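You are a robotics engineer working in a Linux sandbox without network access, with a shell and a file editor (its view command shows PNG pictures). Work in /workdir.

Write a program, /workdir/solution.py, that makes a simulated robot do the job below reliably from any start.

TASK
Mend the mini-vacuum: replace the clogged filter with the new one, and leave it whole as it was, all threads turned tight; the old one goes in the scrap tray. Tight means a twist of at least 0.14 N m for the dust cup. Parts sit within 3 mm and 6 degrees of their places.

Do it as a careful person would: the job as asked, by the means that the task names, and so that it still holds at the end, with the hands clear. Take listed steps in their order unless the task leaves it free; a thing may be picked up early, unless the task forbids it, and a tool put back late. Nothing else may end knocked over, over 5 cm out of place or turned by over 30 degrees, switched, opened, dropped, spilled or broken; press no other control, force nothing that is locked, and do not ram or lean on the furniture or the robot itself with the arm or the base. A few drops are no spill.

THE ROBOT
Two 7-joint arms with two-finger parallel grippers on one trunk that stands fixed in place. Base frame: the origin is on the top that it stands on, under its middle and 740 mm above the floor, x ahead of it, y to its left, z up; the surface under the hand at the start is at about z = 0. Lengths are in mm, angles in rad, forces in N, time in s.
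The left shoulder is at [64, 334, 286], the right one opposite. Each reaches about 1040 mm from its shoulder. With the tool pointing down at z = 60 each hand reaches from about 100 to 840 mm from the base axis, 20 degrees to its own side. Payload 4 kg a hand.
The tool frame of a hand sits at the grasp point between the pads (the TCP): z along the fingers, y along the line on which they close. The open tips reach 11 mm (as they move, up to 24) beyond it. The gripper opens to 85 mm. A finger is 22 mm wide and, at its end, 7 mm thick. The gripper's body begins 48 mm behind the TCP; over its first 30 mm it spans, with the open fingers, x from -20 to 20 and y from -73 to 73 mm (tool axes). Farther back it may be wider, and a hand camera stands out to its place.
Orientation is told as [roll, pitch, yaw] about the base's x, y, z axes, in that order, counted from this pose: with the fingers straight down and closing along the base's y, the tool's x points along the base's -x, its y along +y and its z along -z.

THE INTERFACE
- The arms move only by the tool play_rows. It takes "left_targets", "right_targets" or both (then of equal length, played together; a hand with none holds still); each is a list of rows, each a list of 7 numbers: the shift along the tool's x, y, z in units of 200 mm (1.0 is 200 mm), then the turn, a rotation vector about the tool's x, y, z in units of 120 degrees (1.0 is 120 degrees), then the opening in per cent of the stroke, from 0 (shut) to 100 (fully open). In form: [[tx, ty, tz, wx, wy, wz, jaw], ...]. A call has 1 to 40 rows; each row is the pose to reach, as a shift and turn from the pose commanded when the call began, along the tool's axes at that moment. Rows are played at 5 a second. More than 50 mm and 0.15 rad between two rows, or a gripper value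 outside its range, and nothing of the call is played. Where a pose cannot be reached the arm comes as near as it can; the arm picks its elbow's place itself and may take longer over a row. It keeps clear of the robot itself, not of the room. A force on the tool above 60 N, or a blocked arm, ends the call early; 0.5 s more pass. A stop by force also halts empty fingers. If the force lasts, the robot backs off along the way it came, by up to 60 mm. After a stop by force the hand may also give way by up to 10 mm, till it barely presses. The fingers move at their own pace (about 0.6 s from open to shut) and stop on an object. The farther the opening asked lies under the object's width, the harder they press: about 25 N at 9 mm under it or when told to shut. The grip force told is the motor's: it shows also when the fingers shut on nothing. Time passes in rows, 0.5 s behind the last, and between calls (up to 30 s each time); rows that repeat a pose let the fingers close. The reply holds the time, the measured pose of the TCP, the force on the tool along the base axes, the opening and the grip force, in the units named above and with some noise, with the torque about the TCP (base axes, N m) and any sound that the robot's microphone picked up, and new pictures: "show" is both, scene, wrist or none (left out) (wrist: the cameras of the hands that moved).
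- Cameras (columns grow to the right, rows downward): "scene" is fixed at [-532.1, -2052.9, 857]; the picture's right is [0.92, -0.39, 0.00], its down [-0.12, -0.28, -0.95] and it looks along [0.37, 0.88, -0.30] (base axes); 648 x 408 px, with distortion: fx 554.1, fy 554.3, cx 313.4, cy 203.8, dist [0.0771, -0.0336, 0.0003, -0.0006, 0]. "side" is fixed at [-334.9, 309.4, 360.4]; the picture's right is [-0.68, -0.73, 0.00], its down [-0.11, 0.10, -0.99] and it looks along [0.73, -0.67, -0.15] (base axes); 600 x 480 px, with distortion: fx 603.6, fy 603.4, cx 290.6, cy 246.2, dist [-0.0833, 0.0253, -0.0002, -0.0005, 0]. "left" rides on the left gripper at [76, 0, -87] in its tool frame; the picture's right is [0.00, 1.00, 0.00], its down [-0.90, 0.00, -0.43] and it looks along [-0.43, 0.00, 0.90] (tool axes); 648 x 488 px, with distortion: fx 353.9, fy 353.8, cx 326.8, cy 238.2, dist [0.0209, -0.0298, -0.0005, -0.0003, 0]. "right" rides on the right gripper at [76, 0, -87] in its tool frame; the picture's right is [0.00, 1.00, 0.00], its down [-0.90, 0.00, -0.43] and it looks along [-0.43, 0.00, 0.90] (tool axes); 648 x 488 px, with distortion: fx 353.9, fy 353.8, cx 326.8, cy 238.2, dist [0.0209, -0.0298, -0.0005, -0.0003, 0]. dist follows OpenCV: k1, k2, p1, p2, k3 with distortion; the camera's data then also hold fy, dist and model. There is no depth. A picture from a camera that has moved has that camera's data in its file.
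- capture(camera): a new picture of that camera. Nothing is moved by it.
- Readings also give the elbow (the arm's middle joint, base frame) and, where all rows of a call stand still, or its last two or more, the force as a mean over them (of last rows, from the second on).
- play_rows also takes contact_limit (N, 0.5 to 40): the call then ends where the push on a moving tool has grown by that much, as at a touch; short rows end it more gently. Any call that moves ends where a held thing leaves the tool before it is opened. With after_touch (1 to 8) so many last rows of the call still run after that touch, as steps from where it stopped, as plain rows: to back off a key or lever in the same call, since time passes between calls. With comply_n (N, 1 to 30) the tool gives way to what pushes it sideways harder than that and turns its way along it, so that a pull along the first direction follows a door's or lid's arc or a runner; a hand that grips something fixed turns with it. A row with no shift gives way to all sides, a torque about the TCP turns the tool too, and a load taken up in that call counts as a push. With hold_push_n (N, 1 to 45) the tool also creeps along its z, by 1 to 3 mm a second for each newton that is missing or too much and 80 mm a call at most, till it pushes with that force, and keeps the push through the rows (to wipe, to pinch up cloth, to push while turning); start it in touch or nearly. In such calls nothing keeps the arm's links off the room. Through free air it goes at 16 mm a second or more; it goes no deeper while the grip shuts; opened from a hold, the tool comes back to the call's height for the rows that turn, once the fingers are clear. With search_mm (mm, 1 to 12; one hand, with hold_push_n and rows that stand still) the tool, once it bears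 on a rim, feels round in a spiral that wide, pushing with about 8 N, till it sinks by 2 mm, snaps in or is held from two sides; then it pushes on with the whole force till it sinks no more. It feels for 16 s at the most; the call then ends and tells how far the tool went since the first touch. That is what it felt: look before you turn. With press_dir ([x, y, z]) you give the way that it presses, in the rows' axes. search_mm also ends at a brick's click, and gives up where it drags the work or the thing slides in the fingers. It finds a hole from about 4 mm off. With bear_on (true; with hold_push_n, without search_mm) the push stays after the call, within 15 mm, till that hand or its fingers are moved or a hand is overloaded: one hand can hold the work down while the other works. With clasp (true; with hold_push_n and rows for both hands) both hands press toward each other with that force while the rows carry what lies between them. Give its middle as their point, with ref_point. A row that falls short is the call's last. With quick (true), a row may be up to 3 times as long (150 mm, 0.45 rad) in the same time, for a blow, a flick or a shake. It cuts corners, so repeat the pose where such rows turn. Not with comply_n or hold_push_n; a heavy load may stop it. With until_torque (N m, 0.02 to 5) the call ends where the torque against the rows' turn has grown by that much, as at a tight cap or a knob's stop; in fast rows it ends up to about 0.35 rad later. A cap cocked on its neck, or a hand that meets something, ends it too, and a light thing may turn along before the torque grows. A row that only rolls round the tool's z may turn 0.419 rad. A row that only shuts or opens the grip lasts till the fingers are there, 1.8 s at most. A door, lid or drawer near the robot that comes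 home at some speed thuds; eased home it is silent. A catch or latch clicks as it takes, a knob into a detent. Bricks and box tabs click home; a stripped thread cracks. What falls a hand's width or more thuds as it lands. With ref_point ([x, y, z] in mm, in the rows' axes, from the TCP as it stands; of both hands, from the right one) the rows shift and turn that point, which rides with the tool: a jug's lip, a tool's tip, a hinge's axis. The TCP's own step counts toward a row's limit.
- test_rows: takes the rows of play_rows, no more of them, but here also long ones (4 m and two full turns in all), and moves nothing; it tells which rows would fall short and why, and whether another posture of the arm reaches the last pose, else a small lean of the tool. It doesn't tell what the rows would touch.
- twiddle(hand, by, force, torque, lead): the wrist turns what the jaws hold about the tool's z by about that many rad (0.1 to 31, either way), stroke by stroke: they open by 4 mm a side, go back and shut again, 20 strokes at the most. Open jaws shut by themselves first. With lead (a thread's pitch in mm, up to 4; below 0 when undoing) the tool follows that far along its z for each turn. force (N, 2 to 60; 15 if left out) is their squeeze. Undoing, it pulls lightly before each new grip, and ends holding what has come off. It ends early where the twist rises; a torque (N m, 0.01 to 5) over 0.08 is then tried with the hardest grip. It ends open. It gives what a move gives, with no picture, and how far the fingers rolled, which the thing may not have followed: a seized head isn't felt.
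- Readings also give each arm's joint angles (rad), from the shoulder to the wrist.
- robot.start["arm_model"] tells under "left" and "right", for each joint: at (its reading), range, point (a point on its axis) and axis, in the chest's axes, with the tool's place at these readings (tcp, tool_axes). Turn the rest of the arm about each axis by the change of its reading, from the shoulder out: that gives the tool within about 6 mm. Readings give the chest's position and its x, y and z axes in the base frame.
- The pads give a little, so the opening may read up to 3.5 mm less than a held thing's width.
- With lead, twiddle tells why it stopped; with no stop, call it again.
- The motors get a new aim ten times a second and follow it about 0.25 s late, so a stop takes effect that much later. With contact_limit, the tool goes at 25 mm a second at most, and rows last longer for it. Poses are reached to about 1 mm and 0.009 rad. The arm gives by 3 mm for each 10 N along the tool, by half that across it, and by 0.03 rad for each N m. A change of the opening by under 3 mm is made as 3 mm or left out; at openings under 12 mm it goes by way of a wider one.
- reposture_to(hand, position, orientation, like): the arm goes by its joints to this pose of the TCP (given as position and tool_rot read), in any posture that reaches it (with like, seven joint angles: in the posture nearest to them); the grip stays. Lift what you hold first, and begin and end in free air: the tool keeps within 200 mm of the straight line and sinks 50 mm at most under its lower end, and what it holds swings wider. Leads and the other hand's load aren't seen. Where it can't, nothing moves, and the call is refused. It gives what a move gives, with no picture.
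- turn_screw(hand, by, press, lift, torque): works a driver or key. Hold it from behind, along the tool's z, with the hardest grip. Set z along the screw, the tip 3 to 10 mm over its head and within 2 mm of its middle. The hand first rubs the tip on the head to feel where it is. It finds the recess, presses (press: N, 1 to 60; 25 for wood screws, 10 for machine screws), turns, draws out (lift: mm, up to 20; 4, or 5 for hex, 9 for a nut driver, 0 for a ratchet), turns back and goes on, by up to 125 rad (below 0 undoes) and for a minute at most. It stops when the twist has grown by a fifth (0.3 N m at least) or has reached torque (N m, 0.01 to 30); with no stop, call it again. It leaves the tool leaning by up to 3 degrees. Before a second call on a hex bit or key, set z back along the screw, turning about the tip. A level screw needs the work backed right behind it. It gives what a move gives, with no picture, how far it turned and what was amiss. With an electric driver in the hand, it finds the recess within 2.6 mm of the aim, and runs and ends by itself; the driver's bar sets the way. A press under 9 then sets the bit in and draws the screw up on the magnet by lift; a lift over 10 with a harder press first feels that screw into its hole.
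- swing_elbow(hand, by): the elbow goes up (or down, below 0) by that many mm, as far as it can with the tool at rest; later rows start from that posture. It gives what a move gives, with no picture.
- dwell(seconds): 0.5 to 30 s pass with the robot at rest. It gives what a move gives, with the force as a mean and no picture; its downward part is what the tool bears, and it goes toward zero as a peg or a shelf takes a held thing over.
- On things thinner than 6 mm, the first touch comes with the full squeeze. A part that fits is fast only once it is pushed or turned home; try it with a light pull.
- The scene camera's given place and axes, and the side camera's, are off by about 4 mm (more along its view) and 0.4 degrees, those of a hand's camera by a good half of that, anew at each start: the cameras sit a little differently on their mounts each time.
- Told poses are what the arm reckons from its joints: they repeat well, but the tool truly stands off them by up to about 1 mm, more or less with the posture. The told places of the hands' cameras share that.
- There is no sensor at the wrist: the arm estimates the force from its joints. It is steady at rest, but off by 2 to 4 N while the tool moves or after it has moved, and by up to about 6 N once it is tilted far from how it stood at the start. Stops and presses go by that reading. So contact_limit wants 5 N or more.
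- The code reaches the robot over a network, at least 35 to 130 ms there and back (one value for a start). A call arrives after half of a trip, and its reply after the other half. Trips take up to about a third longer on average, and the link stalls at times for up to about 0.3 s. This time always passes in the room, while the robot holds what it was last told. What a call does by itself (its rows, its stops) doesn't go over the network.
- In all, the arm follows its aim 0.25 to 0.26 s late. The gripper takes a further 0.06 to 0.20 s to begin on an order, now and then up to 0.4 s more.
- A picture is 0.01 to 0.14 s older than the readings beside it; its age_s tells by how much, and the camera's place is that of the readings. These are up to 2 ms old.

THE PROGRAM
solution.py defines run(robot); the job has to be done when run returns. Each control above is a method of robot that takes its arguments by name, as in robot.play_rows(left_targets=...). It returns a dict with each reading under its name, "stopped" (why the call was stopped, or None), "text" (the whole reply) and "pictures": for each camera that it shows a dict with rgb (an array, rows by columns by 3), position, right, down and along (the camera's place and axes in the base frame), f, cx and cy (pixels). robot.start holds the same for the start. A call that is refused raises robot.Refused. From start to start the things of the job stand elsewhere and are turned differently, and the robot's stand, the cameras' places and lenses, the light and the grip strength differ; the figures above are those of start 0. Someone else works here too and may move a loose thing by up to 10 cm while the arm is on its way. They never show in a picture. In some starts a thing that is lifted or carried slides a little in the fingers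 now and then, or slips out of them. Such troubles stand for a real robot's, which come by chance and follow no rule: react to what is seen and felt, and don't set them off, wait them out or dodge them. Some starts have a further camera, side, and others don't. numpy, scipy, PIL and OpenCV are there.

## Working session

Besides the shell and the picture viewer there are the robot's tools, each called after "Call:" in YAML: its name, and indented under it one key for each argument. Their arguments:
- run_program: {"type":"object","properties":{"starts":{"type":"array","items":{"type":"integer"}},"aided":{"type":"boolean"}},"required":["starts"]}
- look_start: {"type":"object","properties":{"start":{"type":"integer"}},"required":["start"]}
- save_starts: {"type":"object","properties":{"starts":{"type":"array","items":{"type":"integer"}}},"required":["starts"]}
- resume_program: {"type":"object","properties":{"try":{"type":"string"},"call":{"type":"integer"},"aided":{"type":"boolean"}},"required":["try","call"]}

Start 0 reads:
t: 0.0
left_position: [375.5, -20.3, 446.9]
left_tool_rot: [0.0, 0.0, 0.0]
left_ft_force: [0.0, 0.0, 0.0]
left_ft_torque: [0.0, 0.0, 0.0]
left_opening: 85.2
left_finger_force: 0.1
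left_joint angles: [0.852, 0.412, 0.033, 0.883, -0.014, 1.847, 2.316]
left_elbow: [175.0, 206.9, 671.0]
right_position: [396.0, -482.8, 369.3]
right_tool_rot: [0.0, 0.0, 0.0]
right_ft_force: [0.0, 0.0, 0.0]
right_ft_torque: [0.0, 0.0, 0.0]
right_opening: 85.2
right_finger_force: 0.1
right_joint angles: [0.124, 0.14, 0.656, 1.531, -0.086, 1.499, -2.608]
right_elbow: [122.9, -328.9, 702.0]
chest position: [0.1, -0.2, 285.8]
chest axes: [[1.0, 0.0, 0.0], [0.0, 1.0, 0.0], [0.0, 0.0, 1.0]]
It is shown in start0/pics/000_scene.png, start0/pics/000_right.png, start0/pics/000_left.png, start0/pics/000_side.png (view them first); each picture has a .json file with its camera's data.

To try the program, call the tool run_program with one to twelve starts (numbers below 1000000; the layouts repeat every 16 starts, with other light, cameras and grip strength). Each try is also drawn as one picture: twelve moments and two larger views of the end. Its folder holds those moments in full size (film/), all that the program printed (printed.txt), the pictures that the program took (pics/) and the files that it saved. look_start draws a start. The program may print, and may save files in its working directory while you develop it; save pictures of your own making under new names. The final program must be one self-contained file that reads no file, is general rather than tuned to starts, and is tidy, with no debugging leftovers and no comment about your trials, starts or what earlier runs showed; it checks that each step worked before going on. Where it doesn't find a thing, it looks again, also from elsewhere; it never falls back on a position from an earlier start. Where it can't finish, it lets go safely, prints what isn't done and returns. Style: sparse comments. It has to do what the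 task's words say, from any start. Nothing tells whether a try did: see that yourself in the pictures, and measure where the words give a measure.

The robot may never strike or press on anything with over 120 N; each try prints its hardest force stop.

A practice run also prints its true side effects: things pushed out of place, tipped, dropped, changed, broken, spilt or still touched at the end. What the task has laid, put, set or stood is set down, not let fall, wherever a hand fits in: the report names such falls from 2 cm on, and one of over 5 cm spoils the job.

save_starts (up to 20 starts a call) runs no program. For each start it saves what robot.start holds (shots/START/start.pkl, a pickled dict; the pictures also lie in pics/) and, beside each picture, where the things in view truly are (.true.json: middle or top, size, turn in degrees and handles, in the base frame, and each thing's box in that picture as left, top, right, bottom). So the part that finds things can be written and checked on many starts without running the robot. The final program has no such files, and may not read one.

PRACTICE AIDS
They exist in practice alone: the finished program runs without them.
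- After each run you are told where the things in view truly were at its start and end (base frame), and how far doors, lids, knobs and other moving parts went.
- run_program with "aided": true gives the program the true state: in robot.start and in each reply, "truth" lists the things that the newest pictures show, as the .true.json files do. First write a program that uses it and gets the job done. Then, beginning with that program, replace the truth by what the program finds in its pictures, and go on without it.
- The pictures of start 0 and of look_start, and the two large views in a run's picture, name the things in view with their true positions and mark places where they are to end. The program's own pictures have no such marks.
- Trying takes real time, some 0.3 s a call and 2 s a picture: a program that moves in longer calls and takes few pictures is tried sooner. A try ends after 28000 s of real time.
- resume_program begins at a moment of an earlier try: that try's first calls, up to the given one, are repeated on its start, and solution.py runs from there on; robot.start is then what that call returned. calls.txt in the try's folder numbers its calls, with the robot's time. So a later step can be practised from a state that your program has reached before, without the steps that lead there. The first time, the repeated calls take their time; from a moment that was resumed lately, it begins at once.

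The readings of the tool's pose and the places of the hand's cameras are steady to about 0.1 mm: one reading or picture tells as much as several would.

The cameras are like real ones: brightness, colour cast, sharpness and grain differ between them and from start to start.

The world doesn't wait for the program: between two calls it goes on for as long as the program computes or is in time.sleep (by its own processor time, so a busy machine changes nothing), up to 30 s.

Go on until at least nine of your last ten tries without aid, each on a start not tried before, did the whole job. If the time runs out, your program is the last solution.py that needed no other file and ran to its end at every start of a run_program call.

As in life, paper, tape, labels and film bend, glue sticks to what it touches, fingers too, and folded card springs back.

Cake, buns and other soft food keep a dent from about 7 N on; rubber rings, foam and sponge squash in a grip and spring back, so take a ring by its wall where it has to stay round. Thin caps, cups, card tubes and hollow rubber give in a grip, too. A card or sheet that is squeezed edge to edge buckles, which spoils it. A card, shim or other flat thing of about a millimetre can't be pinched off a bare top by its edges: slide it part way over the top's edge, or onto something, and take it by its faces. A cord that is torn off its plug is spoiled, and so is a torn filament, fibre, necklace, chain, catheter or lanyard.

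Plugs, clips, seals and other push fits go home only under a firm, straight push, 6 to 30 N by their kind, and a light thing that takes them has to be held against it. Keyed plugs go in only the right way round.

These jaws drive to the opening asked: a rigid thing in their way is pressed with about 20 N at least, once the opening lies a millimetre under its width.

```bash
cd /workdir && ls -laR . | head -60 && nproc && free -g && python3 -c "import numpy, scipy, cv2, PIL; print(numpy.__version__, scipy.__version__, cv2.__version__, PIL.__version__)"; python3 --version
```

```text
.:
total 16
drwxr-xr-x  4 agent agent 4096 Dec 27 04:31 .
drwxr-xr-x 22 root  root  4096 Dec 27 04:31 ..
drwxr-xr-x  2 agent agent 4096 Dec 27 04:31 pics
drwxr-xr-x  3 agent agent 4096 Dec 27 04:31 start0

./pics:
total 8
drwxr-xr-x 2 agent agent 4096 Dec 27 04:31 .
drwxr-xr-x 4 agent agent 4096 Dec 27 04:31 ..

./start0:
total 12
drwxr-xr-x 3 agent agent 4096 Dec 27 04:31 .
drwxr-xr-x 4 agent agent 4096 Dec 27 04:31 ..
drwxr-xr-x 2 agent agent 4096 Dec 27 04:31 pics

./start0/pics:
total 1540
drwxr-xr-x 2 agent agent   4096 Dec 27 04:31 .
drwxr-xr-x 3 agent agent   4096 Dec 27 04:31 ..
-rw-r--r-- 1 agent agent    273 Jan  1  1970 000_left.json
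-rw-r--r-- 1 agent agent 494063 Jan  1  1970 000_left.png
-rw-r--r-- 1 agent agent    275 Jan  1  1970 000_right.json
-rw-r--r-- 1 agent agent 372644 Jan  1  1970 000_right.png
-rw-r--r-- 1 agent agent    277 Jan  1  1970 000_scene.json
-rw-r--r-- 1 agent agent 335332 Jan  1  1970 000_scene.png
-rw-r--r-- 1 agent agent    277 Jan  1  1970 000_side.json
-rw-r--r-- 1 agent agent 347345 Jan  1  1970 000_side.png
2
               total        used        free      shared  buff/cache   available
Mem:               3           0           3           0           0           3
Swap:              0           0           0
2.3.5 1.16.1 4.12.0 12.3.0
Python 3.13.15
```

View /workdir/start0/pics/000_scene.png

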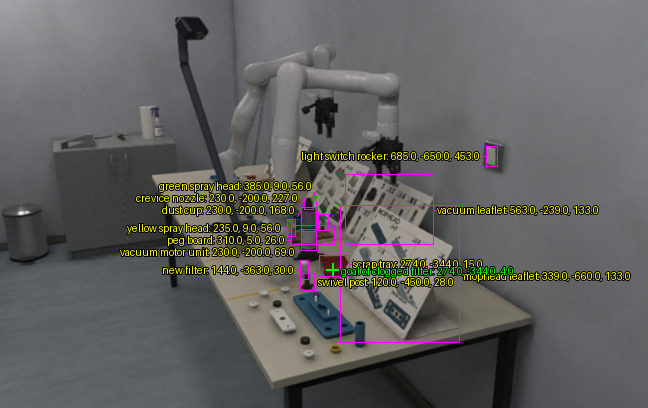

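View /workdir/start0/pics/000_right.png

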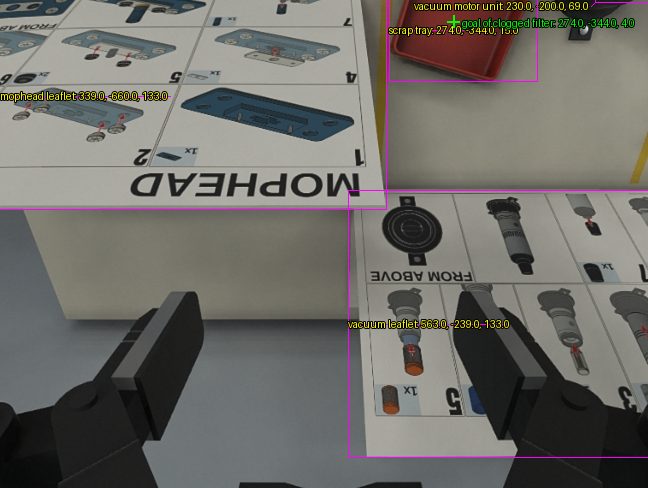

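View /workdir/start0/pics/000_left.png

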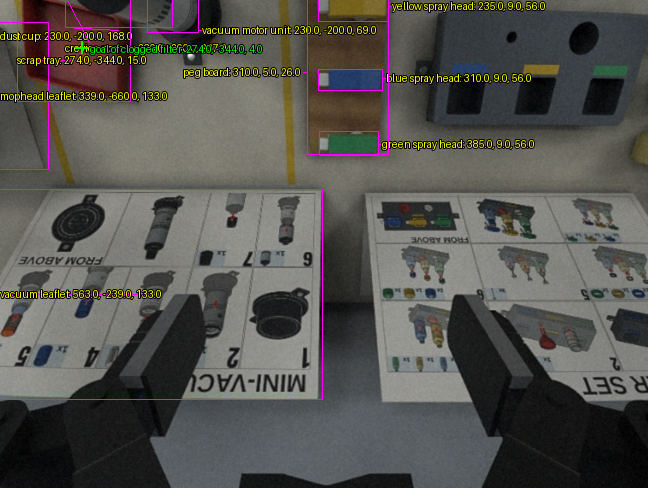

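View /workdir/start0/pics/000_side.png

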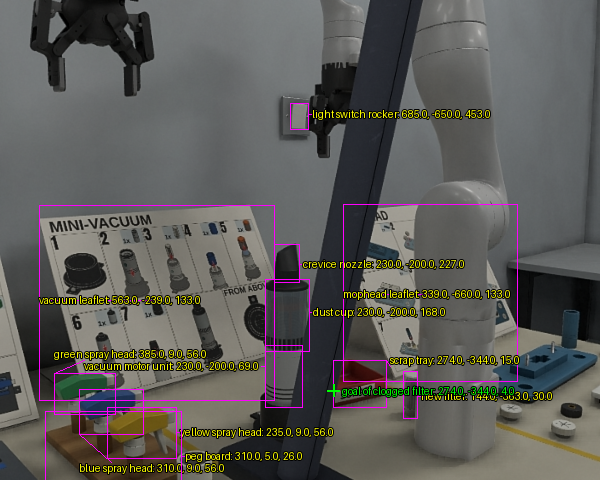

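Call:
save_starts:
  starts: [0,1,2,3,4,5,6,7,8,9,10,11,12,13,14,15]

```text
shots/0: start.pkl, pics/000_scene.true.json, pics/000_right.true.json, pics/000_left.true.json, pics/000_side.true.json
shots/1: start.pkl, pics/000_scene.true.json, pics/000_right.true.json, pics/000_left.true.json, pics/000_side.true.json
shots/2: start.pkl, pics/000_scene.true.json, pics/000_right.true.json, pics/000_left.true.json, pics/000_side.true.json
shots/3: start.pkl, pics/000_scene.true.json, pics/000_right.true.json, pics/000_left.true.json, pics/000_side.true.json
shots/4: start.pkl, pics/000_scene.true.json, pics/000_right.true.json, pics/000_left.true.json, pics/000_side.true.json
shots/5: start.pkl, pics/000_scene.true.json, pics/000_right.true.json, pics/000_left.true.json, pics/000_side.true.json
shots/6: start.pkl, pics/000_scene.true.json, pics/000_right.true.json, pics/000_left.true.json, pics/000_side.true.json
shots/7: start.pkl, pics/000_scene.true.json, pics/000_right.true.json, pics/000_left.true.json, pics/000_side.true.json
shots/8: start.pkl, pics/000_scene.true.json, pics/000_right.true.json, pics/000_left.true.json, pics/000_side.true.json
shots/9: start.pkl, pics/000_scene.true.json, pics/000_right.true.json, pics/000_left.true.json, pics/000_side.true.json
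shots/10: start.pkl, pics/000_scene.true.json, pics/000_right.true.json, pics/000_left.true.json, pics/000_side.true.json
shots/11: start.pkl, pics/000_scene.true.json, pics/000_right.true.json, pics/000_left.true.json, pics/000_side.true.json
shots/12: start.pkl, pics/000_scene.true.json, pics/000_right.true.json, pics/000_left.true.json, pics/000_side.true.json
shots/13: start.pkl, pics/000_scene.true.json, pics/000_right.true.json, pics/000_left.true.json, pics/000_side.true.json
shots/14: start.pkl, pics/000_scene.true.json, pics/000_right.true.json, pics/000_left.true.json, pics/000_side.true.json
shots/15: start.pkl, pics/000_scene.true.json, pics/000_right.true.json, pics/000_left.true.json, pics/000_side.true.json
```

```bash
cd /workdir && cat start0/pics/*.json; ls -R shots | head -40
```

```text
{"position": [300.8, -20.5, 533.0], "right": [0.0009, 1.0, 0.0001], "down": [0.9023, -0.0007, 0.4312], "along": [0.4312, -0.0003, -0.9023], "f": 353.9, "cx": 326.8, "cy": 238.2, "fy": 353.8, "dist": [0.0209, -0.0298, -0.0005, -0.0003, 0], "model": "radial", "age_s": 0.026}{"position": [318.6, -482.0, 455.7], "right": [0.0008, 1.0, -0.0001], "down": [0.9021, -0.0007, 0.4315], "along": [0.4315, -0.0003, -0.9021], "f": 353.9, "cx": 326.8, "cy": 238.2, "fy": 353.8, "dist": [0.0209, -0.0298, -0.0005, -0.0003, 0], "model": "radial", "age_s": 0.037}{"position": [-532.1, -2052.9, 857.0], "right": [0.9203, -0.3912, 0.0], "down": [-0.1178, -0.2771, -0.9536], "along": [0.3731, 0.8776, -0.3011], "f": 554.1, "cx": 313.4, "cy": 203.8, "fy": 554.3, "dist": [0.0771, -0.0336, 0.0003, -0.0006, 0], "model": "radial", "age_s": 0.086}{"position": [-334.9, 309.4, 360.4], "right": [-0.6786, -0.7345, 0.0], "down": [-0.1068, 0.0987, -0.9894], "along": [0.7267, -0.6714, -0.1455], "f": 603.6,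 "cx": 290.6, "cy": 246.2, "fy": 603.4, "dist": [-0.0833, 0.0253, -0.0002, -0.0005, 0], "model": "radial", "age_s": 0.088}shots:
0
1
10
11
12
13
14
15
2
3
4
5
6
7
8
9

shots/0:
pics
start.pkl

shots/0/pics:
000_left.json
000_left.png
000_left.true.json
000_right.json
000_right.png
000_right.true.json
000_scene.json
000_scene.png
000_scene.true.json
000_side.json
000_side.png
000_side.true.json

shots/1:
pics
start.pkl
```

```bash
cd /workdir && python3 -c "
import pickle, json
s=pickle.load(open('shots/0/start.pkl','rb'))
for k,v in s.items():
    if k=='pictures':
        for c,p in v.items(): print(c,{a:(b if a!='rgb' else b.shape) for a,b in p.items()})
    else: print(k,repr(v))
"; cat shots/0/pics/000_scene.true.json; echo; cat shots/0/pics/000_side.true.json
```

```text
stopped None
text 't: 0.0\nleft_position: [375.5, -20.3, 446.9]\nleft_tool_rot: [0.0, 0.0, 0.0]\nleft_ft_force: [0.0, 0.0, 0.0]\nleft_ft_torque: [0.0, 0.0, 0.0]\nleft_opening: 85.2\nleft_finger_force: 0.1\nleft_joint angles: [0.852, 0.412, 0.033, 0.883, -0.014, 1.847, 2.316]\nleft_elbow: [175.0, 206.9, 671.0]\nright_position: [396.0, -482.8, 369.3]\nright_tool_rot: [0.0, 0.0, 0.0]\nright_ft_force: [0.0, 0.0, 0.0]\nright_ft_torque: [0.0, 0.0, 0.0]\nright_opening: 85.2\nright_finger_force: 0.1\nright_joint angles: [0.124, 0.14, 0.656, 1.531, -0.086, 1.499, -2.608]\nright_elbow: [122.9, -328.9, 702.0]\nchest position: [0.1, -0.2, 285.8]\nchest axes: [[1.0, 0.0, 0.0], [0.0, 1.0, 0.0], [0.0, 0.0, 1.0]]'
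t 0.0
left_position [375.5, -20.3, 446.9]
left_tool_rot [0.0, 0.0, 0.0]
left_ft_force [0.0, 0.0, 0.0]
left_ft_torque [0.0, 0.0, 0.0]
left_opening 85.2
left_finger_force 0.1
left_joint angles [0.852, 0.412, 0.033, 0.883, -0.014, 1.847, 2.316]
left_elbow [175.0, 206.9, 671.0]
right_position [396.0, -482.8, 369.3]
right_tool_rot [0.0, 0.0, 0.0]
right_ft_force [0.0, 0.0, 0.0]
right_ft_torque [0.0, 0.0, 0.0]
right_opening 85.2
right_finger_force 0.1
right_joint angles [0.124, 0.14, 0.656, 1.531, -0.086, 1.499, -2.608]
right_elbow [122.9, -328.9, 702.0]
chest position [0.1, -0.2, 285.8]
chest axes [[1.0, 0.0, 0.0], [0.0, 1.0, 0.0], [0.0, 0.0, 1.0]]
scene {'position': array([ -532.1, -2052.9,   857. ]), 'right': array([ 0.9203, -0.3912,  0.    ]), 'down': array([-0.1178, -0.2771, -0.9536]), 'along': array([ 0.3731,  0.8776, -0.3011]), 'f': 554.1, 'cx': 313.4, 'cy': 203.8, 'fy': 554.3, 'dist': array([ 0.0771, -0.0336,  0.0003, -0.0006,  0.    ]), 'model': 'radial', 'age_s': 0.086, 'rgb': (408, 648, 3)}
right {'position': array([ 318.6, -482. ,  455.7]), 'right': array([ 8.e-04,  1.e+00, -1.e-04]), 'down': array([ 9.021e-01, -7.000e-04,  4.315e-01]), 'along': array([ 4.315e-01, -3.000e-04, -9.021e-01]), 'f': 353.9, 'cx': 326.8, 'cy': 238.2, 'fy': 353.8, 'dist': array([ 0.0209, -0.0298, -0.0005, -0.0003,  0.    ]), 'model': 'radial', 'age_s': 0.037, 'rgb': (488, 648, 3)}
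left {'position': array([300.8, -20.5, 533. ]), 'right': array([9.e-04, 1.e+00, 1.e-04]), 'down': array([ 9.023e-01, -7.000e-04,  4.312e-01]), 'along': array([ 4.312e-01, -3.000e-04, -9.023e-01]), 'f': 353.9, 'cx': 326.8, 'cy': 238.2, 'fy': 353.8, 'dist': array([ 0.0209, -0.0298, -0.0005, -0.0003,  0.    ]), 'model': 'radial', 'age_s': 0.026, 'rgb': (488, 648, 3)}
side {'position': array([-334.9,  309.4,  360.4]), 'right': array([-0.6786, -0.7345,  0.    ]), 'down': array([-0.1068,  0.0987, -0.9894]), 'along': array([ 0.7267, -0.6714, -0.1455]), 'f': 603.6, 'cx': 290.6, 'cy': 246.2, 'fy': 603.4, 'dist': array([-0.0833,  0.0253, -0.0002, -0.0005,  0.    ]), 'model': 'radial', 'age_s': 0.088, 'rgb': (480, 600, 3)}
arm_model {'left': {'at': [0.85137, 0.4126, 0.03264, 0.88366, -0.01361, 1.84569, 2.31658], 'range': [[-3.05433, 3.05433], [-2.19911, 2.19911], [-3.05433, 3.05433], [0.03491, 2.53073], [-3.05433, 3.05433], [-2.04204, 2.04204], [-3.05433, 3.05433]], 'point': [[60.0, 330.0, -128.3], [64.0, 333.5, 0.0], [124.4, 274.3, 192.8], [175.3, 206.5, 385.4], [306.8, 54.8, 441.9], [375.8, -20.2, 470.6], [375.7, -20.3, 303.1]], 'axis': [[0.0, 0.0, -1.0], [0.7522, 0.659, 0.0], [0.2642, -0.3016, 0.9161], [0.7321, 0.6811, 0.0131], [0.653, -0.7071, 0.2713], [0.7347, 0.6784, 0.0], [-0.0002, 0.0002, -1.0]], 'slides': [False, False, False, False, False, False, False], 'tcp': [375.6, -20.3, 161.1], 'tool_axes': [[-1.0, 0.0001, 0.0002], [0.0001, 1.0, 0.0002], [-0.0002, 0.0002, -1.0]]}, 'right': {'at': [0.12357, 0.1398, 0.65589, 1.53153, -0.085, 1.49941, -2.60839], 'range': [[-3.05433, 3.05433], [-2.19911, 2.19911], [-3.05433, 3.05433], [0.03491, 2.53073], [-3.05433, 3.05433], [-2.04204, 2.04204], [-3.05433, 3.05433]], 'point': [[60.0, -330.0, -128.3], [60.7, -335.3, 0.0], [90.5, -338.1,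 208.4], [122.8, -329.0, 416.2], [305.0, -429.2, 400.7], [396.0, -482.8, 393.2], [396.1, -482.7, 225.7]], 'axis': [[0.0, 0.0, 1.0], [-0.1232, 0.9924, 0.0], [-0.1382, -0.0172, -0.9903], [0.5017, 0.8609, -0.0849], [-0.8587, 0.5075, 0.0714], [0.5088, 0.8609, -0.0002], [0.0001, 0.0002, 1.0]], 'slides': [False, False, False, False, False, False, False], 'tcp': [396.1, -482.7, 83.7], 'tool_axes': [[-1.0, 0.0005, 0.0001], [0.0005, 1.0, -0.0002], [-0.0001, -0.0002, -1.0]]}}
{"time_s": 0.0, "things": [{"name": "vacuum motor unit", "centre": [230.0, -200.0, 69.0], "size": [56.0, 56.0, 121.0], "yaw": -90.0, "tilt": 0, "foot_top_z": [8.0, 129.0], "box": [301, 229, 316, 250]}, {"name": "new filter", "centre": [144.0, -363.0, 30.0], "size": [26.0, 26.0, 60.0], "yaw": -21.0, "tilt": 0, "foot_top_z": [0.0, 60.0], "box": [300, 260, 308, 279]}, {"name": "dust cup", "centre": [230.0, -200.0, 168.0], "size": [56.0, 56.0, 100.0], "yaw": -90.0, "tilt": 0, "foot_top_z": [118.0, 218.0], "box": [301, 207, 316, 231]}, {"name": "crevice nozzle", "centre": [230.0, -200.0, 227.0], "size": [32.0, 32.0, 45.0], "yaw": -90.0, "tilt": 0, "foot_top_z": [204.0, 249.0], "box": [304, 197, 313, 209]}, {"name": "scrap", "top": [274.0, -344.0, 4.0], "size": [114.0, 94.0], "yaw": -104.0}, {"name": "light switch rocker", "centre": [685.0, -650.0, 453.0], "handles": [[685.0, -650.0, 433.0]], "moves": "turns", "axis": [0.0, -1.0, 0.0], "pivot": [686.0, -650.0, 453.0], "now": 7.0, "shut_open": [-7.0, 7.0], "box": [486, 146, 497, 166]}, {"name": "mophead leaflet", "centre": [339.0, -660.0, 133.0], "size": [420.0, 193.0, 265.0], "yaw": -90.0, "tilt": 0, "foot_top_z": [0.0, 265.0], "box": [340, 205, 459, 342]}, {"name": "green spray head", "centre": [385.0, 9.0, 56.0], "size": [75.0, 23.0, 56.0], "yaw": -90.0, "tilt":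 3, "foot_top_z": [26.0, 86.0], "box": [318, 214, 328, 230]}, {"name": "blue spray head", "centre": [310.0, 9.0, 56.0], "size": [75.0, 23.0, 56.0], "yaw": -90.0, "tilt": 3, "foot_top_z": [26.0, 86.0]}, {"name": "scrap tray", "centre": [274.0, -344.0, 15.0], "size": [120.0, 100.0, 30.0], "yaw": -104.0, "tilt": 0, "foot_top_z": [0.0, 30.0], "box": [319, 255, 349, 276]}, {"name": "yellow spray head", "centre": [235.0, 9.0, 56.0], "size": [75.0, 23.0, 56.0], "yaw": -90.0, "tilt": 3, "foot_top_z": [26.0, 86.0], "box": [287, 219, 295, 236]}, {"name": "vacuum leaflet", "centre": [563.0, -239.0, 133.0], "size": [420.0, 193.0, 265.0], "yaw": -90.0, "tilt": 0, "foot_top_z": [0.0, 265.0], "box": [345, 174, 433, 244]}, {"name": "peg board", "centre": [310.0, 5.0, 26.0], "size": [100.0, 200.0, 51.0], "yaw": -90.0, "tilt": 0, "foot_top_z": [0.0, 51.0], "box": [291, 225, 334, 244]}, {"name": "swivel post", "centre": [120.0, -450.0, 28.0], "size": [49.0, 26.0, 56.0], "yaw": 0.0, "tilt": 0, "foot_top_z": [0.0, 56.0], "box": [300, 273, 314, 290]}]}
{"time_s": 0.0, "things": [{"name": "vacuum motor unit", "centre": [230.0, -200.0, 69.0], "size": [56.0, 56.0, 121.0], "yaw": -90.0, "tilt": 0, "foot_top_z": [8.0, 129.0], "box": [265, 345, 302, 407]}, {"name": "new filter", "centre": [144.0, -363.0, 30.0], "size": [26.0, 26.0, 60.0], "yaw": -21.0, "tilt": 0, "foot_top_z": [0.0, 60.0], "box": [403, 371, 417, 418]}, {"name": "dust cup", "centre": [230.0, -200.0, 168.0], "size": [56.0, 56.0, 100.0], "yaw": -90.0, "tilt": 0, "foot_top_z": [118.0, 218.0], "box": [265, 279, 309, 351]}, {"name": "crevice nozzle", "centre": [230.0, -200.0, 227.0], "size": [32.0, 32.0, 45.0], "yaw": -90.0, "tilt": 0, "foot_top_z": [204.0, 249.0], "box": [274, 244, 299, 282]}, {"name": "scrap", "top": [274.0, -344.0, 4.0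], "size": [114.0, 94.0], "yaw": -104.0}, {"name": "light switch rocker", "centre": [685.0, -650.0, 453.0], "handles": [[685.0, -650.0, 433.0]], "moves": "turns", "axis": [0.0, -1.0, 0.0], "pivot": [686.0, -650.0, 453.0], "now": 7.0, "shut_open": [-7.0, 7.0], "box": [290, 103, 308, 129]}, {"name": "mophead leaflet", "centre": [339.0, -660.0, 133.0], "size": [420.0, 193.0, 265.0], "yaw": -90.0, "tilt": 0, "foot_top_z": [0.0, 265.0], "box": [343, 204, 517, 381]}, {"name": "green spray head", "centre": [385.0, 9.0, 56.0], "size": [75.0, 23.0, 56.0], "yaw": -90.0, "tilt": 3, "foot_top_z": [26.0, 86.0], "box": [54, 373, 115, 414]}, {"name": "blue spray head", "centre": [310.0, 9.0, 56.0], "size": [75.0, 23.0, 56.0], "yaw": -90.0, "tilt": 3, "foot_top_z": [26.0, 86.0], "box": [79, 389, 143, 434]}, {"name": "scrap tray", "centre": [274.0, -344.0, 15.0], "size": [120.0, 100.0, 30.0], "yaw": -104.0, "tilt": 0, "foot_top_z": [0.0, 30.0], "box": [333, 360, 386, 407]}, {"name": "yellow spray head", "centre": [235.0, 9.0, 56.0], "size": [75.0, 23.0, 56.0], "yaw": -90.0, "tilt": 3, "foot_top_z": [26.0, 86.0], "box": [107, 407, 176, 458]}, {"name": "vacuum leaflet", "centre": [563.0, -239.0, 133.0], "size": [420.0, 193.0, 265.0], "yaw": -90.0, "tilt": 0, "foot_top_z": [0.0, 265.0], "box": [39, 205, 274, 400]}, {"name": "peg board", "centre": [310.0, 5.0, 26.0], "size": [100.0, 200.0, 51.0], "yaw": -90.0, "tilt": 0, "foot_top_z": [0.0, 51.0], "box": [45, 411, 181, 499]}, {"name": "swivel post", "centre": [120.0, -450.0, 28.0], "size": [49.0, 26.0, 56.0], "yaw": 0.0, "tilt": 0, "foot_top_z": [0.0, 56.0]}]}
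```

```bash
cd /workdir && cat > /tmp/tab.py <<'E'
import pickle, json, glob
for i in range(16):
    s=pickle.load(open(f'shots/{i}/start.pkl','rb'))
    T={}
    for f in glob.glob(f'shots/{i}/pics/*.true.json'):
        d=json.load(open(f))
        L=d if isinstance(d,list) else d.get('things',d)
        for t in L: T[t['name']]=t
    print(i, s['left_position'], s['left_tool_rot'], s['right_position'], s['right_tool_rot'], s.get('chest position'), {c:p['position'] for c,p in s['pictures'].items() if c in('scene','side')})
    for n,t in sorted(T.items()):
        print('     ',n,{k:v for k,v in t.items() if k not in('name','box')})
E
python3 /tmp/tab.py | head -70
```

```text
0 [375.5, -20.3, 446.9] [0.0, 0.0, 0.0] [396.0, -482.8, 369.3] [0.0, 0.0, 0.0] [0.1, -0.2, 285.8] {'scene': array([ -532.1, -2052.9,   857. ]), 'side': array([-334.9,  309.4,  360.4])}
      blue spray head {'centre': [310.0, 9.0, 56.0], 'size': [75.0, 23.0, 56.0], 'yaw': -90.0, 'tilt': 3, 'foot_top_z': [26.0, 86.0]}
      crevice nozzle {'centre': [230.0, -200.0, 227.0], 'size': [32.0, 32.0, 45.0], 'yaw': -90.0, 'tilt': 0, 'foot_top_z': [204.0, 249.0]}
      dust cup {'centre': [230.0, -200.0, 168.0], 'size': [56.0, 56.0, 100.0], 'yaw': -90.0, 'tilt': 0, 'foot_top_z': [118.0, 218.0]}
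      green spray head {'centre': [385.0, 9.0, 56.0], 'size': [75.0, 23.0, 56.0], 'yaw': -90.0, 'tilt': 3, 'foot_top_z': [26.0, 86.0]}
      light switch rocker {'centre': [685.0, -650.0, 453.0], 'handles': [[685.0, -650.0, 433.0]], 'moves': 'turns', 'axis': [0.0, -1.0, 0.0], 'pivot': [686.0, -650.0, 453.0], 'now': 7.0, 'shut_open': [-7.0, 7.0]}
      mophead leaflet {'centre': [339.0, -660.0, 133.0], 'size': [420.0, 193.0, 265.0], 'yaw': -90.0, 'tilt': 0, 'foot_top_z': [0.0, 265.0]}
      new filter {'centre': [144.0, -363.0, 30.0], 'size': [26.0, 26.0, 60.0], 'yaw': -21.0, 'tilt': 0, 'foot_top_z': [0.0, 60.0]}
      peg board {'centre': [310.0, 5.0, 26.0], 'size': [100.0, 200.0, 51.0], 'yaw': -90.0, 'tilt': 0, 'foot_top_z': [0.0, 51.0]}
      scrap {'top': [274.0, -344.0, 4.0], 'size': [114.0, 94.0], 'yaw': -104.0}
      scrap tray {'centre': [274.0, -344.0, 15.0], 'size': [120.0, 100.0, 30.0], 'yaw': -104.0, 'tilt': 0, 'foot_top_z': [0.0, 30.0]}
      swivel post {'centre': [120.0, -450.0, 28.0], 'size': [49.0, 26.0, 56.0], 'yaw': 0.0, 'tilt': 0, 'foot_top_z': [0.0, 56.0]}
      vacuum leaflet {'centre': [563.0, -239.0, 133.0], 'size': [420.0, 193.0, 265.0], 'yaw': -90.0, 'tilt': 0, 'foot_top_z': [0.0, 265.0]}
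      vacuum motor unit {'centre': [230.0, -200.0, 69.0], 'size': [56.0, 56.0, 121.0], 'yaw': -90.0, 'tilt': 0, 'foot_top_z': [8.0, 129.0]}
      yellow spray head {'centre': [235.0, 9.0, 56.0], 'size': [75.0, 23.0, 56.0], 'yaw': -90.0, 'tilt': 3, 'foot_top_z': [26.0, 86.0]}
1 [454.0, -73.4, 341.5] [0.002, -0.002, 0.0] [359.4, -545.8, 400.9] [0.0, 0.0, 0.003] [0.1, 0.1, 285.7] {'scene': array([117.9, 268.4, 854.3]), 'side': array([-387.3,  587.5, 1403.5])}
      blue spray head {'centre': [360.0, 9.0, 56.0], 'size': [75.0, 23.0, 56.0], 'yaw': -90.0, 'tilt': 3, 'foot_top_z': [26.0, 86.0]}
      crevice nozzle {'centre': [280.0, -200.0, 227.0], 'size': [32.0, 32.0, 45.0], 'yaw': -90.0, 'tilt': 0, 'foot_top_z': [204.0, 249.0]}
      dosing cup {'centre': [205.0, -5.0, 28.0], 'size': [35.0, 35.0, 56.0], 'yaw': -90.0, 'tilt': 0, 'foot_top_z': [0.0, 56.0]}
      dust cup {'centre': [280.0, -200.0, 168.0], 'size': [56.0, 56.0, 100.0], 'yaw': -90.0, 'tilt': 0, 'foot_top_z': [118.0, 218.0]}
      green screw collar {'centre': [205.0, 70.0, 18.0], 'size': [33.0, 33.0, 35.0], 'yaw': -90.0, 'tilt': 0, 'foot_top_z': [0.0, 35.0]}
      green spray head {'centre': [435.0, 9.0, 56.0], 'size': [75.0, 23.0, 56.0], 'yaw': -90.0, 'tilt': 3, 'foot_top_z': [26.0, 86.0]}
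      light switch rocker {'centre': [735.0, -650.0, 453.0], 'handles': [[735.0, -650.0, 433.0]], 'moves': 'turns', 'axis': [0.0, -1.0, 0.0], 'pivot': [736.0, -650.0, 453.0], 'now': 7.0, 'shut_open': [-7.0, 7.0]}
      mophead leaflet {'centre': [389.0, -660.0, 133.0], 'size': [420.0, 193.0, 265.0], 'yaw': -90.0, 'tilt': 0, 'foot_top_z': [0.0, 265.0]}
      new filter {'centre': [310.0, -81.0, 30.0], 'size': [26.0, 26.0, 60.0], 'yaw': -118.0, 'tilt': 0, 'foot_top_z': [0.0, 60.0]}
      peg board {'centre': [360.0, 5.0, 26.0], 'size': [100.0, 200.0, 51.0], 'yaw': -90.0, 'tilt': 0, 'foot_top_z': [0.0, 51.0]}
      scrap {'top': [249.0, -329.0, 4.0], 'size': [114.0, 94.0], 'yaw': -89.0}
      sprayer leaflet {'centre': [619.0, 250.0, 133.0], 'size': [420.0, 193.0, 265.0], 'yaw': -90.0, 'tilt': 0, 'foot_top_z': [0.0, 265.0]}
      swivel post {'centre': [170.0, -450.0, 28.0], 'size': [49.0, 26.0, 56.0], 'yaw': 0.0, 'tilt': 0, 'foot_top_z': [0.0, 56.0]}
      vacuum leaflet {'centre': [605.0, -192.0, 133.0], 'size': [420.0, 193.0, 265.0], 'yaw': -90.0, 'tilt': 0, 'foot_top_z': [0.0, 265.0]}
      vacuum motor unit {'centre': [280.0, -200.0, 69.0], 'size': [56.0, 56.0, 121.0], 'yaw': -90.0, 'tilt': 0, 'foot_top_z': [8.0, 129.0]}
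      yellow spray head {'centre': [285.0, 9.0, 56.0], 'size': [75.0, 23.0, 56.0], 'yaw': -90.0, 'tilt': 3, 'foot_top_z': [26.0, 86.0]}
2 [369.1, -72.5, 426.2] [0.002, 0.0, 0.0] [341.8, -498.6, 401.8] [0.0, 0.0, 0.0] [0.1, -0.3, 285.8] {'scene': array([-7.000e-01, -7.575e+02,  8.579e+02]), 'side': array([-283.6,  263.8, 1127.1])}
      blue spray head {'centre': [310.0, 9.0, 56.0], 'size': [75.0, 23.0, 56.0], 'yaw': -90.0, 'tilt': 3, 'foot_top_z': [26.0, 86.0]}
      crevice nozzle {'centre': [230.0, -200.0, 227.0], 'size': [32.0, 32.0, 45.0], 'yaw': -90.0, 'tilt': 0, 'foot_top_z': [204.0, 249.0]}
      dust cup {'centre': [230.0, -200.0, 168.0], 'size': [56.0, 56.0, 100.0], 'yaw': -90.0, 'tilt': 0, 'foot_top_z': [118.0, 218.0]}
      green spray head {'centre': [385.0, 9.0, 56.0], 'size': [75.0, 23.0, 56.0], 'yaw': -90.0, 'tilt': 3, 'foot_top_z': [26.0, 86.0]}
      light switch rocker {'centre': [685.0, -650.0, 453.0], 'handles': [[686.0, -650.0, 433.0]], 'moves': 'turns', 'axis': [0.0, -1.0, 0.0], 'pivot': [686.0, -650.0, 453.0], 'now': 7.0, 'shut_open': [-7.0, 7.0]}
      mophead leaflet {'centre': [339.0, -660.0, 133.0], 'size': [420.0, 193.0, 265.0], 'yaw': -90.0, 'tilt': 0, 'foot_top_z': [0.0, 265.0]}
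      new filter {'centre': [188.0, -133.0, 30.0], 'size': [26.0, 26.0, 60.0], 'yaw': 31.0, 'tilt': 0, 'foot_top_z': [0.0, 60.0]}
      peg board {'centre': [310.0, 5.0, 26.0], 'size': [100.0, 200.0, 51.0], 'yaw': -90.0, 'tilt': 0, 'foot_top_z': [0.0, 51.0]}
      scrap {'top': [229.0, -348.0, 4.0], 'size': [114.0, 94.0], 'yaw': -94.0}
      scrap tray {'centre': [229.0, -348.0, 15.0], 'size': [120.0, 100.0, 30.0], 'yaw': -94.0, 'tilt': 0, 'foot_top_z': [0.0, 30.0]}
      swivel post {'centre': [120.0, -450.0, 28.0], 'size': [49.0, 26.0, 56.0], 'yaw': 0.0, 'tilt': 0, 'foot_top_z': [0.0, 56.0]}
      vacuum leaflet {'centre': [560.0, -231.0, 133.0], 'size': [420.0, 193.0, 265.0], 'yaw': -90.0, 'tilt': 0, 'foot_top_z': [0.0, 265.0]}
      vacuum motor unit {'centre': [230.0, -200.0, 69.0], 'size': [56.0, 56.0, 121.0], 'yaw': -90.0, 'tilt': 0, 'foot_top_z': [8.0, 129.0]}
      yellow spray head {'centre': [235.0, 9.0, 56.0], 'size': [75.0, 23.0, 56.0], 'yaw': -90.0, 'tilt': 3, 'foot_top_z': [26.0, 86.0]}
3 [375.0, -31.5, 442.2] [0.0, 0.002, 0.002] [410.6, -482.3, 425.7] [0.0, 0.0, 0.0] [0.0, 0.0, 285.8] {'scene': array([-224.5,  400.2,  363.8]), 'side': array([435.6, 860.9, 421.7])}
      blue spray head {'centre': [310.0, 9.0, 56.0], 'size': [75.0, 23.0, 56.0], 'yaw': -90.0, 'tilt': 3, 'foot_top_z': [26.0, 86.0]}
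      crevice nozzle {'centre': [230.0, -200.0, 227.0], 'size': [32.0, 32.0, 45.0], 'yaw': -90.0, 'tilt': 0, 'foot_top_z': [204.0, 249.0]}
      dust cup {'centre': [230.0, -200.0, 168.0], 'size': [56.0, 56.0, 100.0], 'yaw': -90.0, 'tilt': 0, 'foot_top_z': [118.0, 218.0]}
      green spray head {'centre': [385.0, 9.0, 56.0], 'size': [75.0, 23.0, 56.0], 'yaw': -90.0, 'tilt': 3, 'foot_top_z': [26.0, 86.0]}
      light switch rocker {'centre': [685.0, -650.0, 453.0], 'handles': [[685.0, -650.0, 433.0]], 'moves': 'turns', 'axis': [0.0, -1.0, 0.0], 'pivot': [686.0, -650.0, 453.0], 'now': 7.0, 'shut_open': [-7.0, 7.0]}
      mophead leaflet {'centre': [339.0, -660.0, 133.0], 'size': [420.0, 193.0, 265.0], 'yaw': -90.0, 'tilt': 0, 'foot_top_z': [0.0, 265.0]}
      new filter {'centre': [155.0, -143.0, 30.0], 'size': [26.0, 26.0, 60.0], 'yaw': 159.0, 'tilt': 0, 'foot_top_z': [0.0, 60.0]}
      peg board {'centre': [310.0, 5.0, 26.0], 'size': [100.0, 200.0, 51.0], 'yaw': -90.0, 'tilt': 0, 'foot_top_z': [0.0, 51.0]}
      scrap {'top': [279.0, -344.0, 4.0], 'size': [114.0, 94.0], 'yaw': -59.0}
      vacuum leaflet {'centre': [556.0, -226.0, 133.0], 'size': [420.0, 193.0, 265.0], 'yaw': -92.0, 'tilt': 0, 'foot_top_z': [0.0, 265.0]}
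      vacuum motor unit {'centre': [230.0, -200.0, 69.0], 'size': [56.0, 56.0, 121.0], 'yaw': -90.0, 'tilt': 0, 'foot_top_z': [8.0, 129.0]}
      yellow spray head {'centre': [235.0, 9.0, 56.0], 'size': [75.0, 23.0, 56.0], 'yaw': -90.0, 'tilt': 3, 'foot_top_z': [26.0, 86.0]}
4 [373.6, -49.5, 447.1] [-0.002, 0.0, 0.002] [443.1, -565.8, 352.1] [-0.002, -0.002, -0.001] [-0.1, -0.1, 285.8] {'scene': array([-152.1,  125. ,  867.6]), 'side': array([-490.7,  499.3, 1422.3])}
      blue spray head {'centre': [360.0, 9.0, 56.0], 'size': [75.0, 23.0, 56.0], 'yaw': -90.0, 'tilt': 3, 'foot_top_z': [26.0, 86.0]}
      crevice nozzle {'centre': [280.0, -200.0, 227.0], 'size': [32.0, 32.0, 45.0], 'yaw': -90.0, 'tilt': 0, 'foot_top_z': [204.0, 249.0]}
      dust cup {'centre': [280.0, -200.0, 168.0], 'size': [56.0, 56.0, 100.0], 'yaw': -90.0, 'tilt': 0, 'foot_top_z': [118.0, 218.0]}
      green spray head {'centre': [435.0, 9.0, 56.0], 'size': [75.0, 23.0, 56.0], 'yaw': -90.0, 'tilt': 3, 'foot_top_z': [26.0, 86.0]}
      light switch rocker {'centre': [735.0, -650.0, 453.0], 'handles': [[735.0, -650.0, 433.0]], 'moves': 'turns', 'axis': [0.0, -1.0, 0.0], 'pivot': [736.0, -650.0, 453.0], 'now': 7.0, 'shut_open': [-7.0, 7.0]}
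      mophead leaflet {'centre': [389.0, -660.0, 133.0], 'size': [420.0, 193.0, 265.0], 'yaw': -90.0, 'tilt': 0, 'foot_top_z': [0.0, 265.0]}
      new filter {'centre': [184.0, -147.0, 30.0], 'size': [26.0, 26.0, 60.0], 'yaw': 19.0, 'tilt': 0, 'foot_top_z': [0.0, 60.0]}
      peg board {'centre': [360.0, 5.0, 26.0], 'size': [100.0, 200.0, 51.0], 'yaw': -90.0, 'tilt': 0, 'foot_top_z': [0.0, 51.0]}
      scrap {'top': [229.0, -332.0, 4.0], 'size': [114.0, 94.0], 'yaw': -114.0}Traceback (most recent call last):
  File "/tmp/tab.py", line 11, in <module>
    print('     ',n,{k:v for k,v in t.items() if k not in('name','box')})
    ~~~~~^^^^^^^^^^^^^^^^^^^^^^^^^^^^^^^^^^^^^^^^^^^^^^^^^^^^^^^^^^^^^^^^
BrokenPipeError: [Errno 32] Broken pipe
```

```bash
cd /workdir && cat > /tmp/tab.py <<'E'
import pickle, json, glob
for i in range(16):
    s=pickle.load(open(f'shots/{i}/start.pkl','rb'))
    T={}
    for f in glob.glob(f'shots/{i}/pics/*.true.json'):
        d=json.load(open(f))
        for t in d['things']: T[t['name']]=t
    g=lambda n:(T[n].get('centre',T[n].get('top')),T[n].get('yaw')) if n in T else None
    print(i,'L',s['left_position'],'R',s['right_position'], list(s['pictures']))
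    print('    vac',g('vacuum motor unit'),'cup',g('dust cup'),'filt',g('new filter'),'tray',g('scrap'),'leaf',g('vacuum leaflet'))
    print('    others',[n for n in T if n not in ('vacuum motor unit','dust cup','new filter','scrap','scrap tray','vacuum leaflet','crevice nozzle','blue spray head','green spray head','yellow spray head','peg board','light switch rocker','mophead leaflet','swivel post')])
E
python3 /tmp/tab.py
cat > /tmp/mont.py <<'E'
import cv2, numpy as np, sys
def mont(files,out,cols=4,w=480,h=360):
    ims=[]
    for f in files:
        im=cv2.imread(f)
        if im is None: im=np.zeros((h,w,3),np.uint8)
        s=min(w/im.shape[1],h/im.shape[0]); im=cv2.resize(im,None,fx=s,fy=s,interpolation=cv2.INTER_AREA if s<1 else cv2.INTER_CUBIC)
        c=np.zeros((h,w,3),np.uint8); c[:min(h,im.shape[0]),:min(w,im.shape[1])]=im[:h,:w]
        cv2.putText(c,f[-32:],(4,14),0,0.45,(0,255,255),1)
        ims.append(c)
    while len(ims)%cols: ims.append(np.zeros((h,w,3),np.uint8))
    cv2.imwrite(out,np.vstack([np.hstack(ims[i:i+cols]) for i in range(0,len(ims),cols)]))
if __name__=='__main__':
    mont(sys.argv[5:],sys.argv[1],int(sys.argv[2]),int(sys.argv[3]),int(sys.argv[4]))
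E
mkdir -p tools view; cp /tmp/mont.py tools/; python3 tools/mont.py view/scenes.png 4 480 320 $(for i in $(seq 0 15); do echo shots/$i/pics/000_scene.png; done)
```

```text
0 L [375.5, -20.3, 446.9] R [396.0, -482.8, 369.3] ['scene', 'right', 'left', 'side']
    vac ([230.0, -200.0, 69.0], -90.0) cup ([230.0, -200.0, 168.0], -90.0) filt ([144.0, -363.0, 30.0], -21.0) tray ([274.0, -344.0, 4.0], -104.0) leaf ([563.0, -239.0, 133.0], -90.0)
    others []
1 L [454.0, -73.4, 341.5] R [359.4, -545.8, 400.9] ['scene', 'right', 'left', 'side']
    vac ([280.0, -200.0, 69.0], -90.0) cup ([280.0, -200.0, 168.0], -90.0) filt ([310.0, -81.0, 30.0], -118.0) tray ([249.0, -329.0, 4.0], -89.0) leaf ([605.0, -192.0, 133.0], -90.0)
    others ['dosing cup', 'green screw collar', 'sprayer leaflet']
2 L [369.1, -72.5, 426.2] R [341.8, -498.6, 401.8] ['scene', 'right', 'left', 'side']
    vac ([230.0, -200.0, 69.0], -90.0) cup ([230.0, -200.0, 168.0], -90.0) filt ([188.0, -133.0, 30.0], 31.0) tray ([229.0, -348.0, 4.0], -94.0) leaf ([560.0, -231.0, 133.0], -90.0)
    others []
3 L [375.0, -31.5, 442.2] R [410.6, -482.3, 425.7] ['scene', 'right', 'left', 'side']
    vac ([230.0, -200.0, 69.0], -90.0) cup ([230.0, -200.0, 168.0], -90.0) filt ([155.0, -143.0, 30.0], 159.0) tray ([279.0, -344.0, 4.0], -59.0) leaf ([556.0, -226.0, 133.0], -92.0)
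    others []
4 L [373.6, -49.5, 447.1] R [443.1, -565.8, 352.1] ['scene', 'right', 'left', 'side']
    vac ([280.0, -200.0, 69.0], -90.0) cup ([280.0, -200.0, 168.0], -90.0) filt ([184.0, -147.0, 30.0], 19.0) tray ([229.0, -332.0, 4.0], -114.0) leaf ([585.0, -197.0, 133.0], -93.0)
    others []
5 L [454.6, -69.3, 365.6] R [418.3, -535.8, 376.9] ['scene', 'right', 'left', 'side']
    vac ([280.0, -200.0, 69.0], -90.0) cup ([280.0, -200.0, 168.0], -90.0) filt ([165.0, -236.0, 30.0], -57.0) tray ([377.0, -364.0, 4.0], -87.0) leaf ([599.0, -290.0, 133.0], -90.0)
    others []
6 L [459.6, -2.4, 413.6] R [311.0, -445.5, 422.0] ['scene', 'right', 'left', 'side']
    vac ([330.0, -200.0, 69.0], -90.0) cup ([330.0, -200.0, 168.0], -90.0) filt ([188.0, -392.0, 30.0], 53.0) tray ([331.0, -357.0, 4.0], -95.0) leaf ([650.0, -215.0, 133.0], -86.0)
    others ['dosing cup', 'cloth gripper']
7 L [369.4, -69.7, 431.5] R [365.0, -469.1, 352.7] ['scene', 'right', 'left', 'side']
    vac ([280.0, -300.0, 69.0], -90.0) cup ([280.0, -300.0, 168.0], -90.0) filt ([140.0, -341.0, 30.0], -48.0) tray ([269.0, -428.0, 4.0], 15.0) leaf ([610.0, -313.0, 133.0], -90.0)
    others ['dosing cup', 'cloth gripper', 'green screw collar']
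8 L [459.7, -2.8, 359.5] R [413.2, -471.4, 349.9] ['scene', 'right', 'left', 'side']
    vac ([230.0, -200.0, 69.0], -90.0) cup ([230.0, -200.0, 168.0], -90.0) filt ([335.0, -217.0, 30.0], 131.0) tray ([249.0, -347.0, 4.0], -158.0) leaf ([561.0, -213.0, 133.0], -90.0)
    others ['sprayer leaflet']
9 L [373.8, -46.6, 446.1] R [374.1, -516.4, 392.5] ['scene', 'right', 'left', 'side']
    vac ([230.0, -200.0, 69.0], -90.0) cup ([230.0, -200.0, 168.0], -90.0) filt ([309.0, -181.0, 30.0], -3.0) tray ([278.0, -350.0, 4.0], -124.0) leaf ([546.0, -221.0, 133.0], -91.0)
    others []
10 L [454.5, -67.8, 401.9] R [435.4, -451.3, 403.4] ['scene', 'right', 'left', 'side']
    vac ([330.0, -300.0, 69.0], -90.0) cup ([330.0, -300.0, 168.0], -90.0) filt ([331.0, -404.0, 30.0], 163.0) tray ([183.0, -433.0, 4.0], -106.0) leaf ([649.0, -313.0, 133.0], -96.0)
    others ['dosing cup', 'green screw collar', 'sprayer leaflet', 'yellow screw collar']
11 L [374.0, -46.0, 446.7] R [413.2, -471.7, 359.3] ['scene', 'right', 'left', 'side']
    vac ([330.0, -250.0, 69.0], -90.0) cup ([330.0, -250.0, 168.0], -90.0) filt ([172.0, -246.0, 30.0], 139.0) tray ([283.0, -381.0, 4.0], -100.0) leaf ([641.0, -251.0, 133.0], -93.0)
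    others ['dosing cup', 'cloth gripper']
12 L [453.7, -76.6, 341.2] R [423.5, -462.2, 372.8] ['scene', 'right', 'left', 'side']
    vac ([330.0, -200.0, 69.0], -90.0) cup ([330.0, -200.0, 168.0], -90.0) filt ([189.0, -360.0, 30.0], -156.0) tray ([299.0, -335.0, 4.0], -98.0) leaf ([654.0, -199.0, 133.0], -87.0)
    others ['dosing cup', 'green screw collar']
13 L [457.3, -45.4, 384.7] R [377.0, -484.3, 433.2] ['scene', 'right', 'left', 'side']
    vac ([280.0, -250.0, 69.0], -90.0) cup ([280.0, -250.0, 168.0], -90.0) filt ([340.0, -195.0, 30.0], -22.0) tray ([411.0, -343.0, 4.0], -88.0) leaf ([597.0, -267.0, 133.0], -89.0)
    others ['sprayer leaflet', 'dosing cup']
14 L [376.0, -12.3, 447.0] R [322.5, -436.9, 428.0] ['scene', 'right', 'left', 'side']
    vac ([230.0, -200.0, 69.0], -90.0) cup ([230.0, -200.0, 168.0], -90.0) filt ([102.0, -176.0, 30.0], -139.0) tray ([254.0, -326.0, 4.0], 166.0) leaf ([558.0, -307.0, 133.0], -93.0)
    others []
15 L [374.8, -36.9, 442.0] R [359.1, -513.5, 338.6] ['scene', 'right', 'left', 'side']
    vac ([280.0, -200.0, 69.0], -90.0) cup ([280.0, -200.0, 168.0], -90.0) filt ([159.0, -286.0, 30.0], 150.0) tray ([376.0, -353.0, 4.0], -67.0) leaf None
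    others ['mop frame', 'cloth gripper']
```

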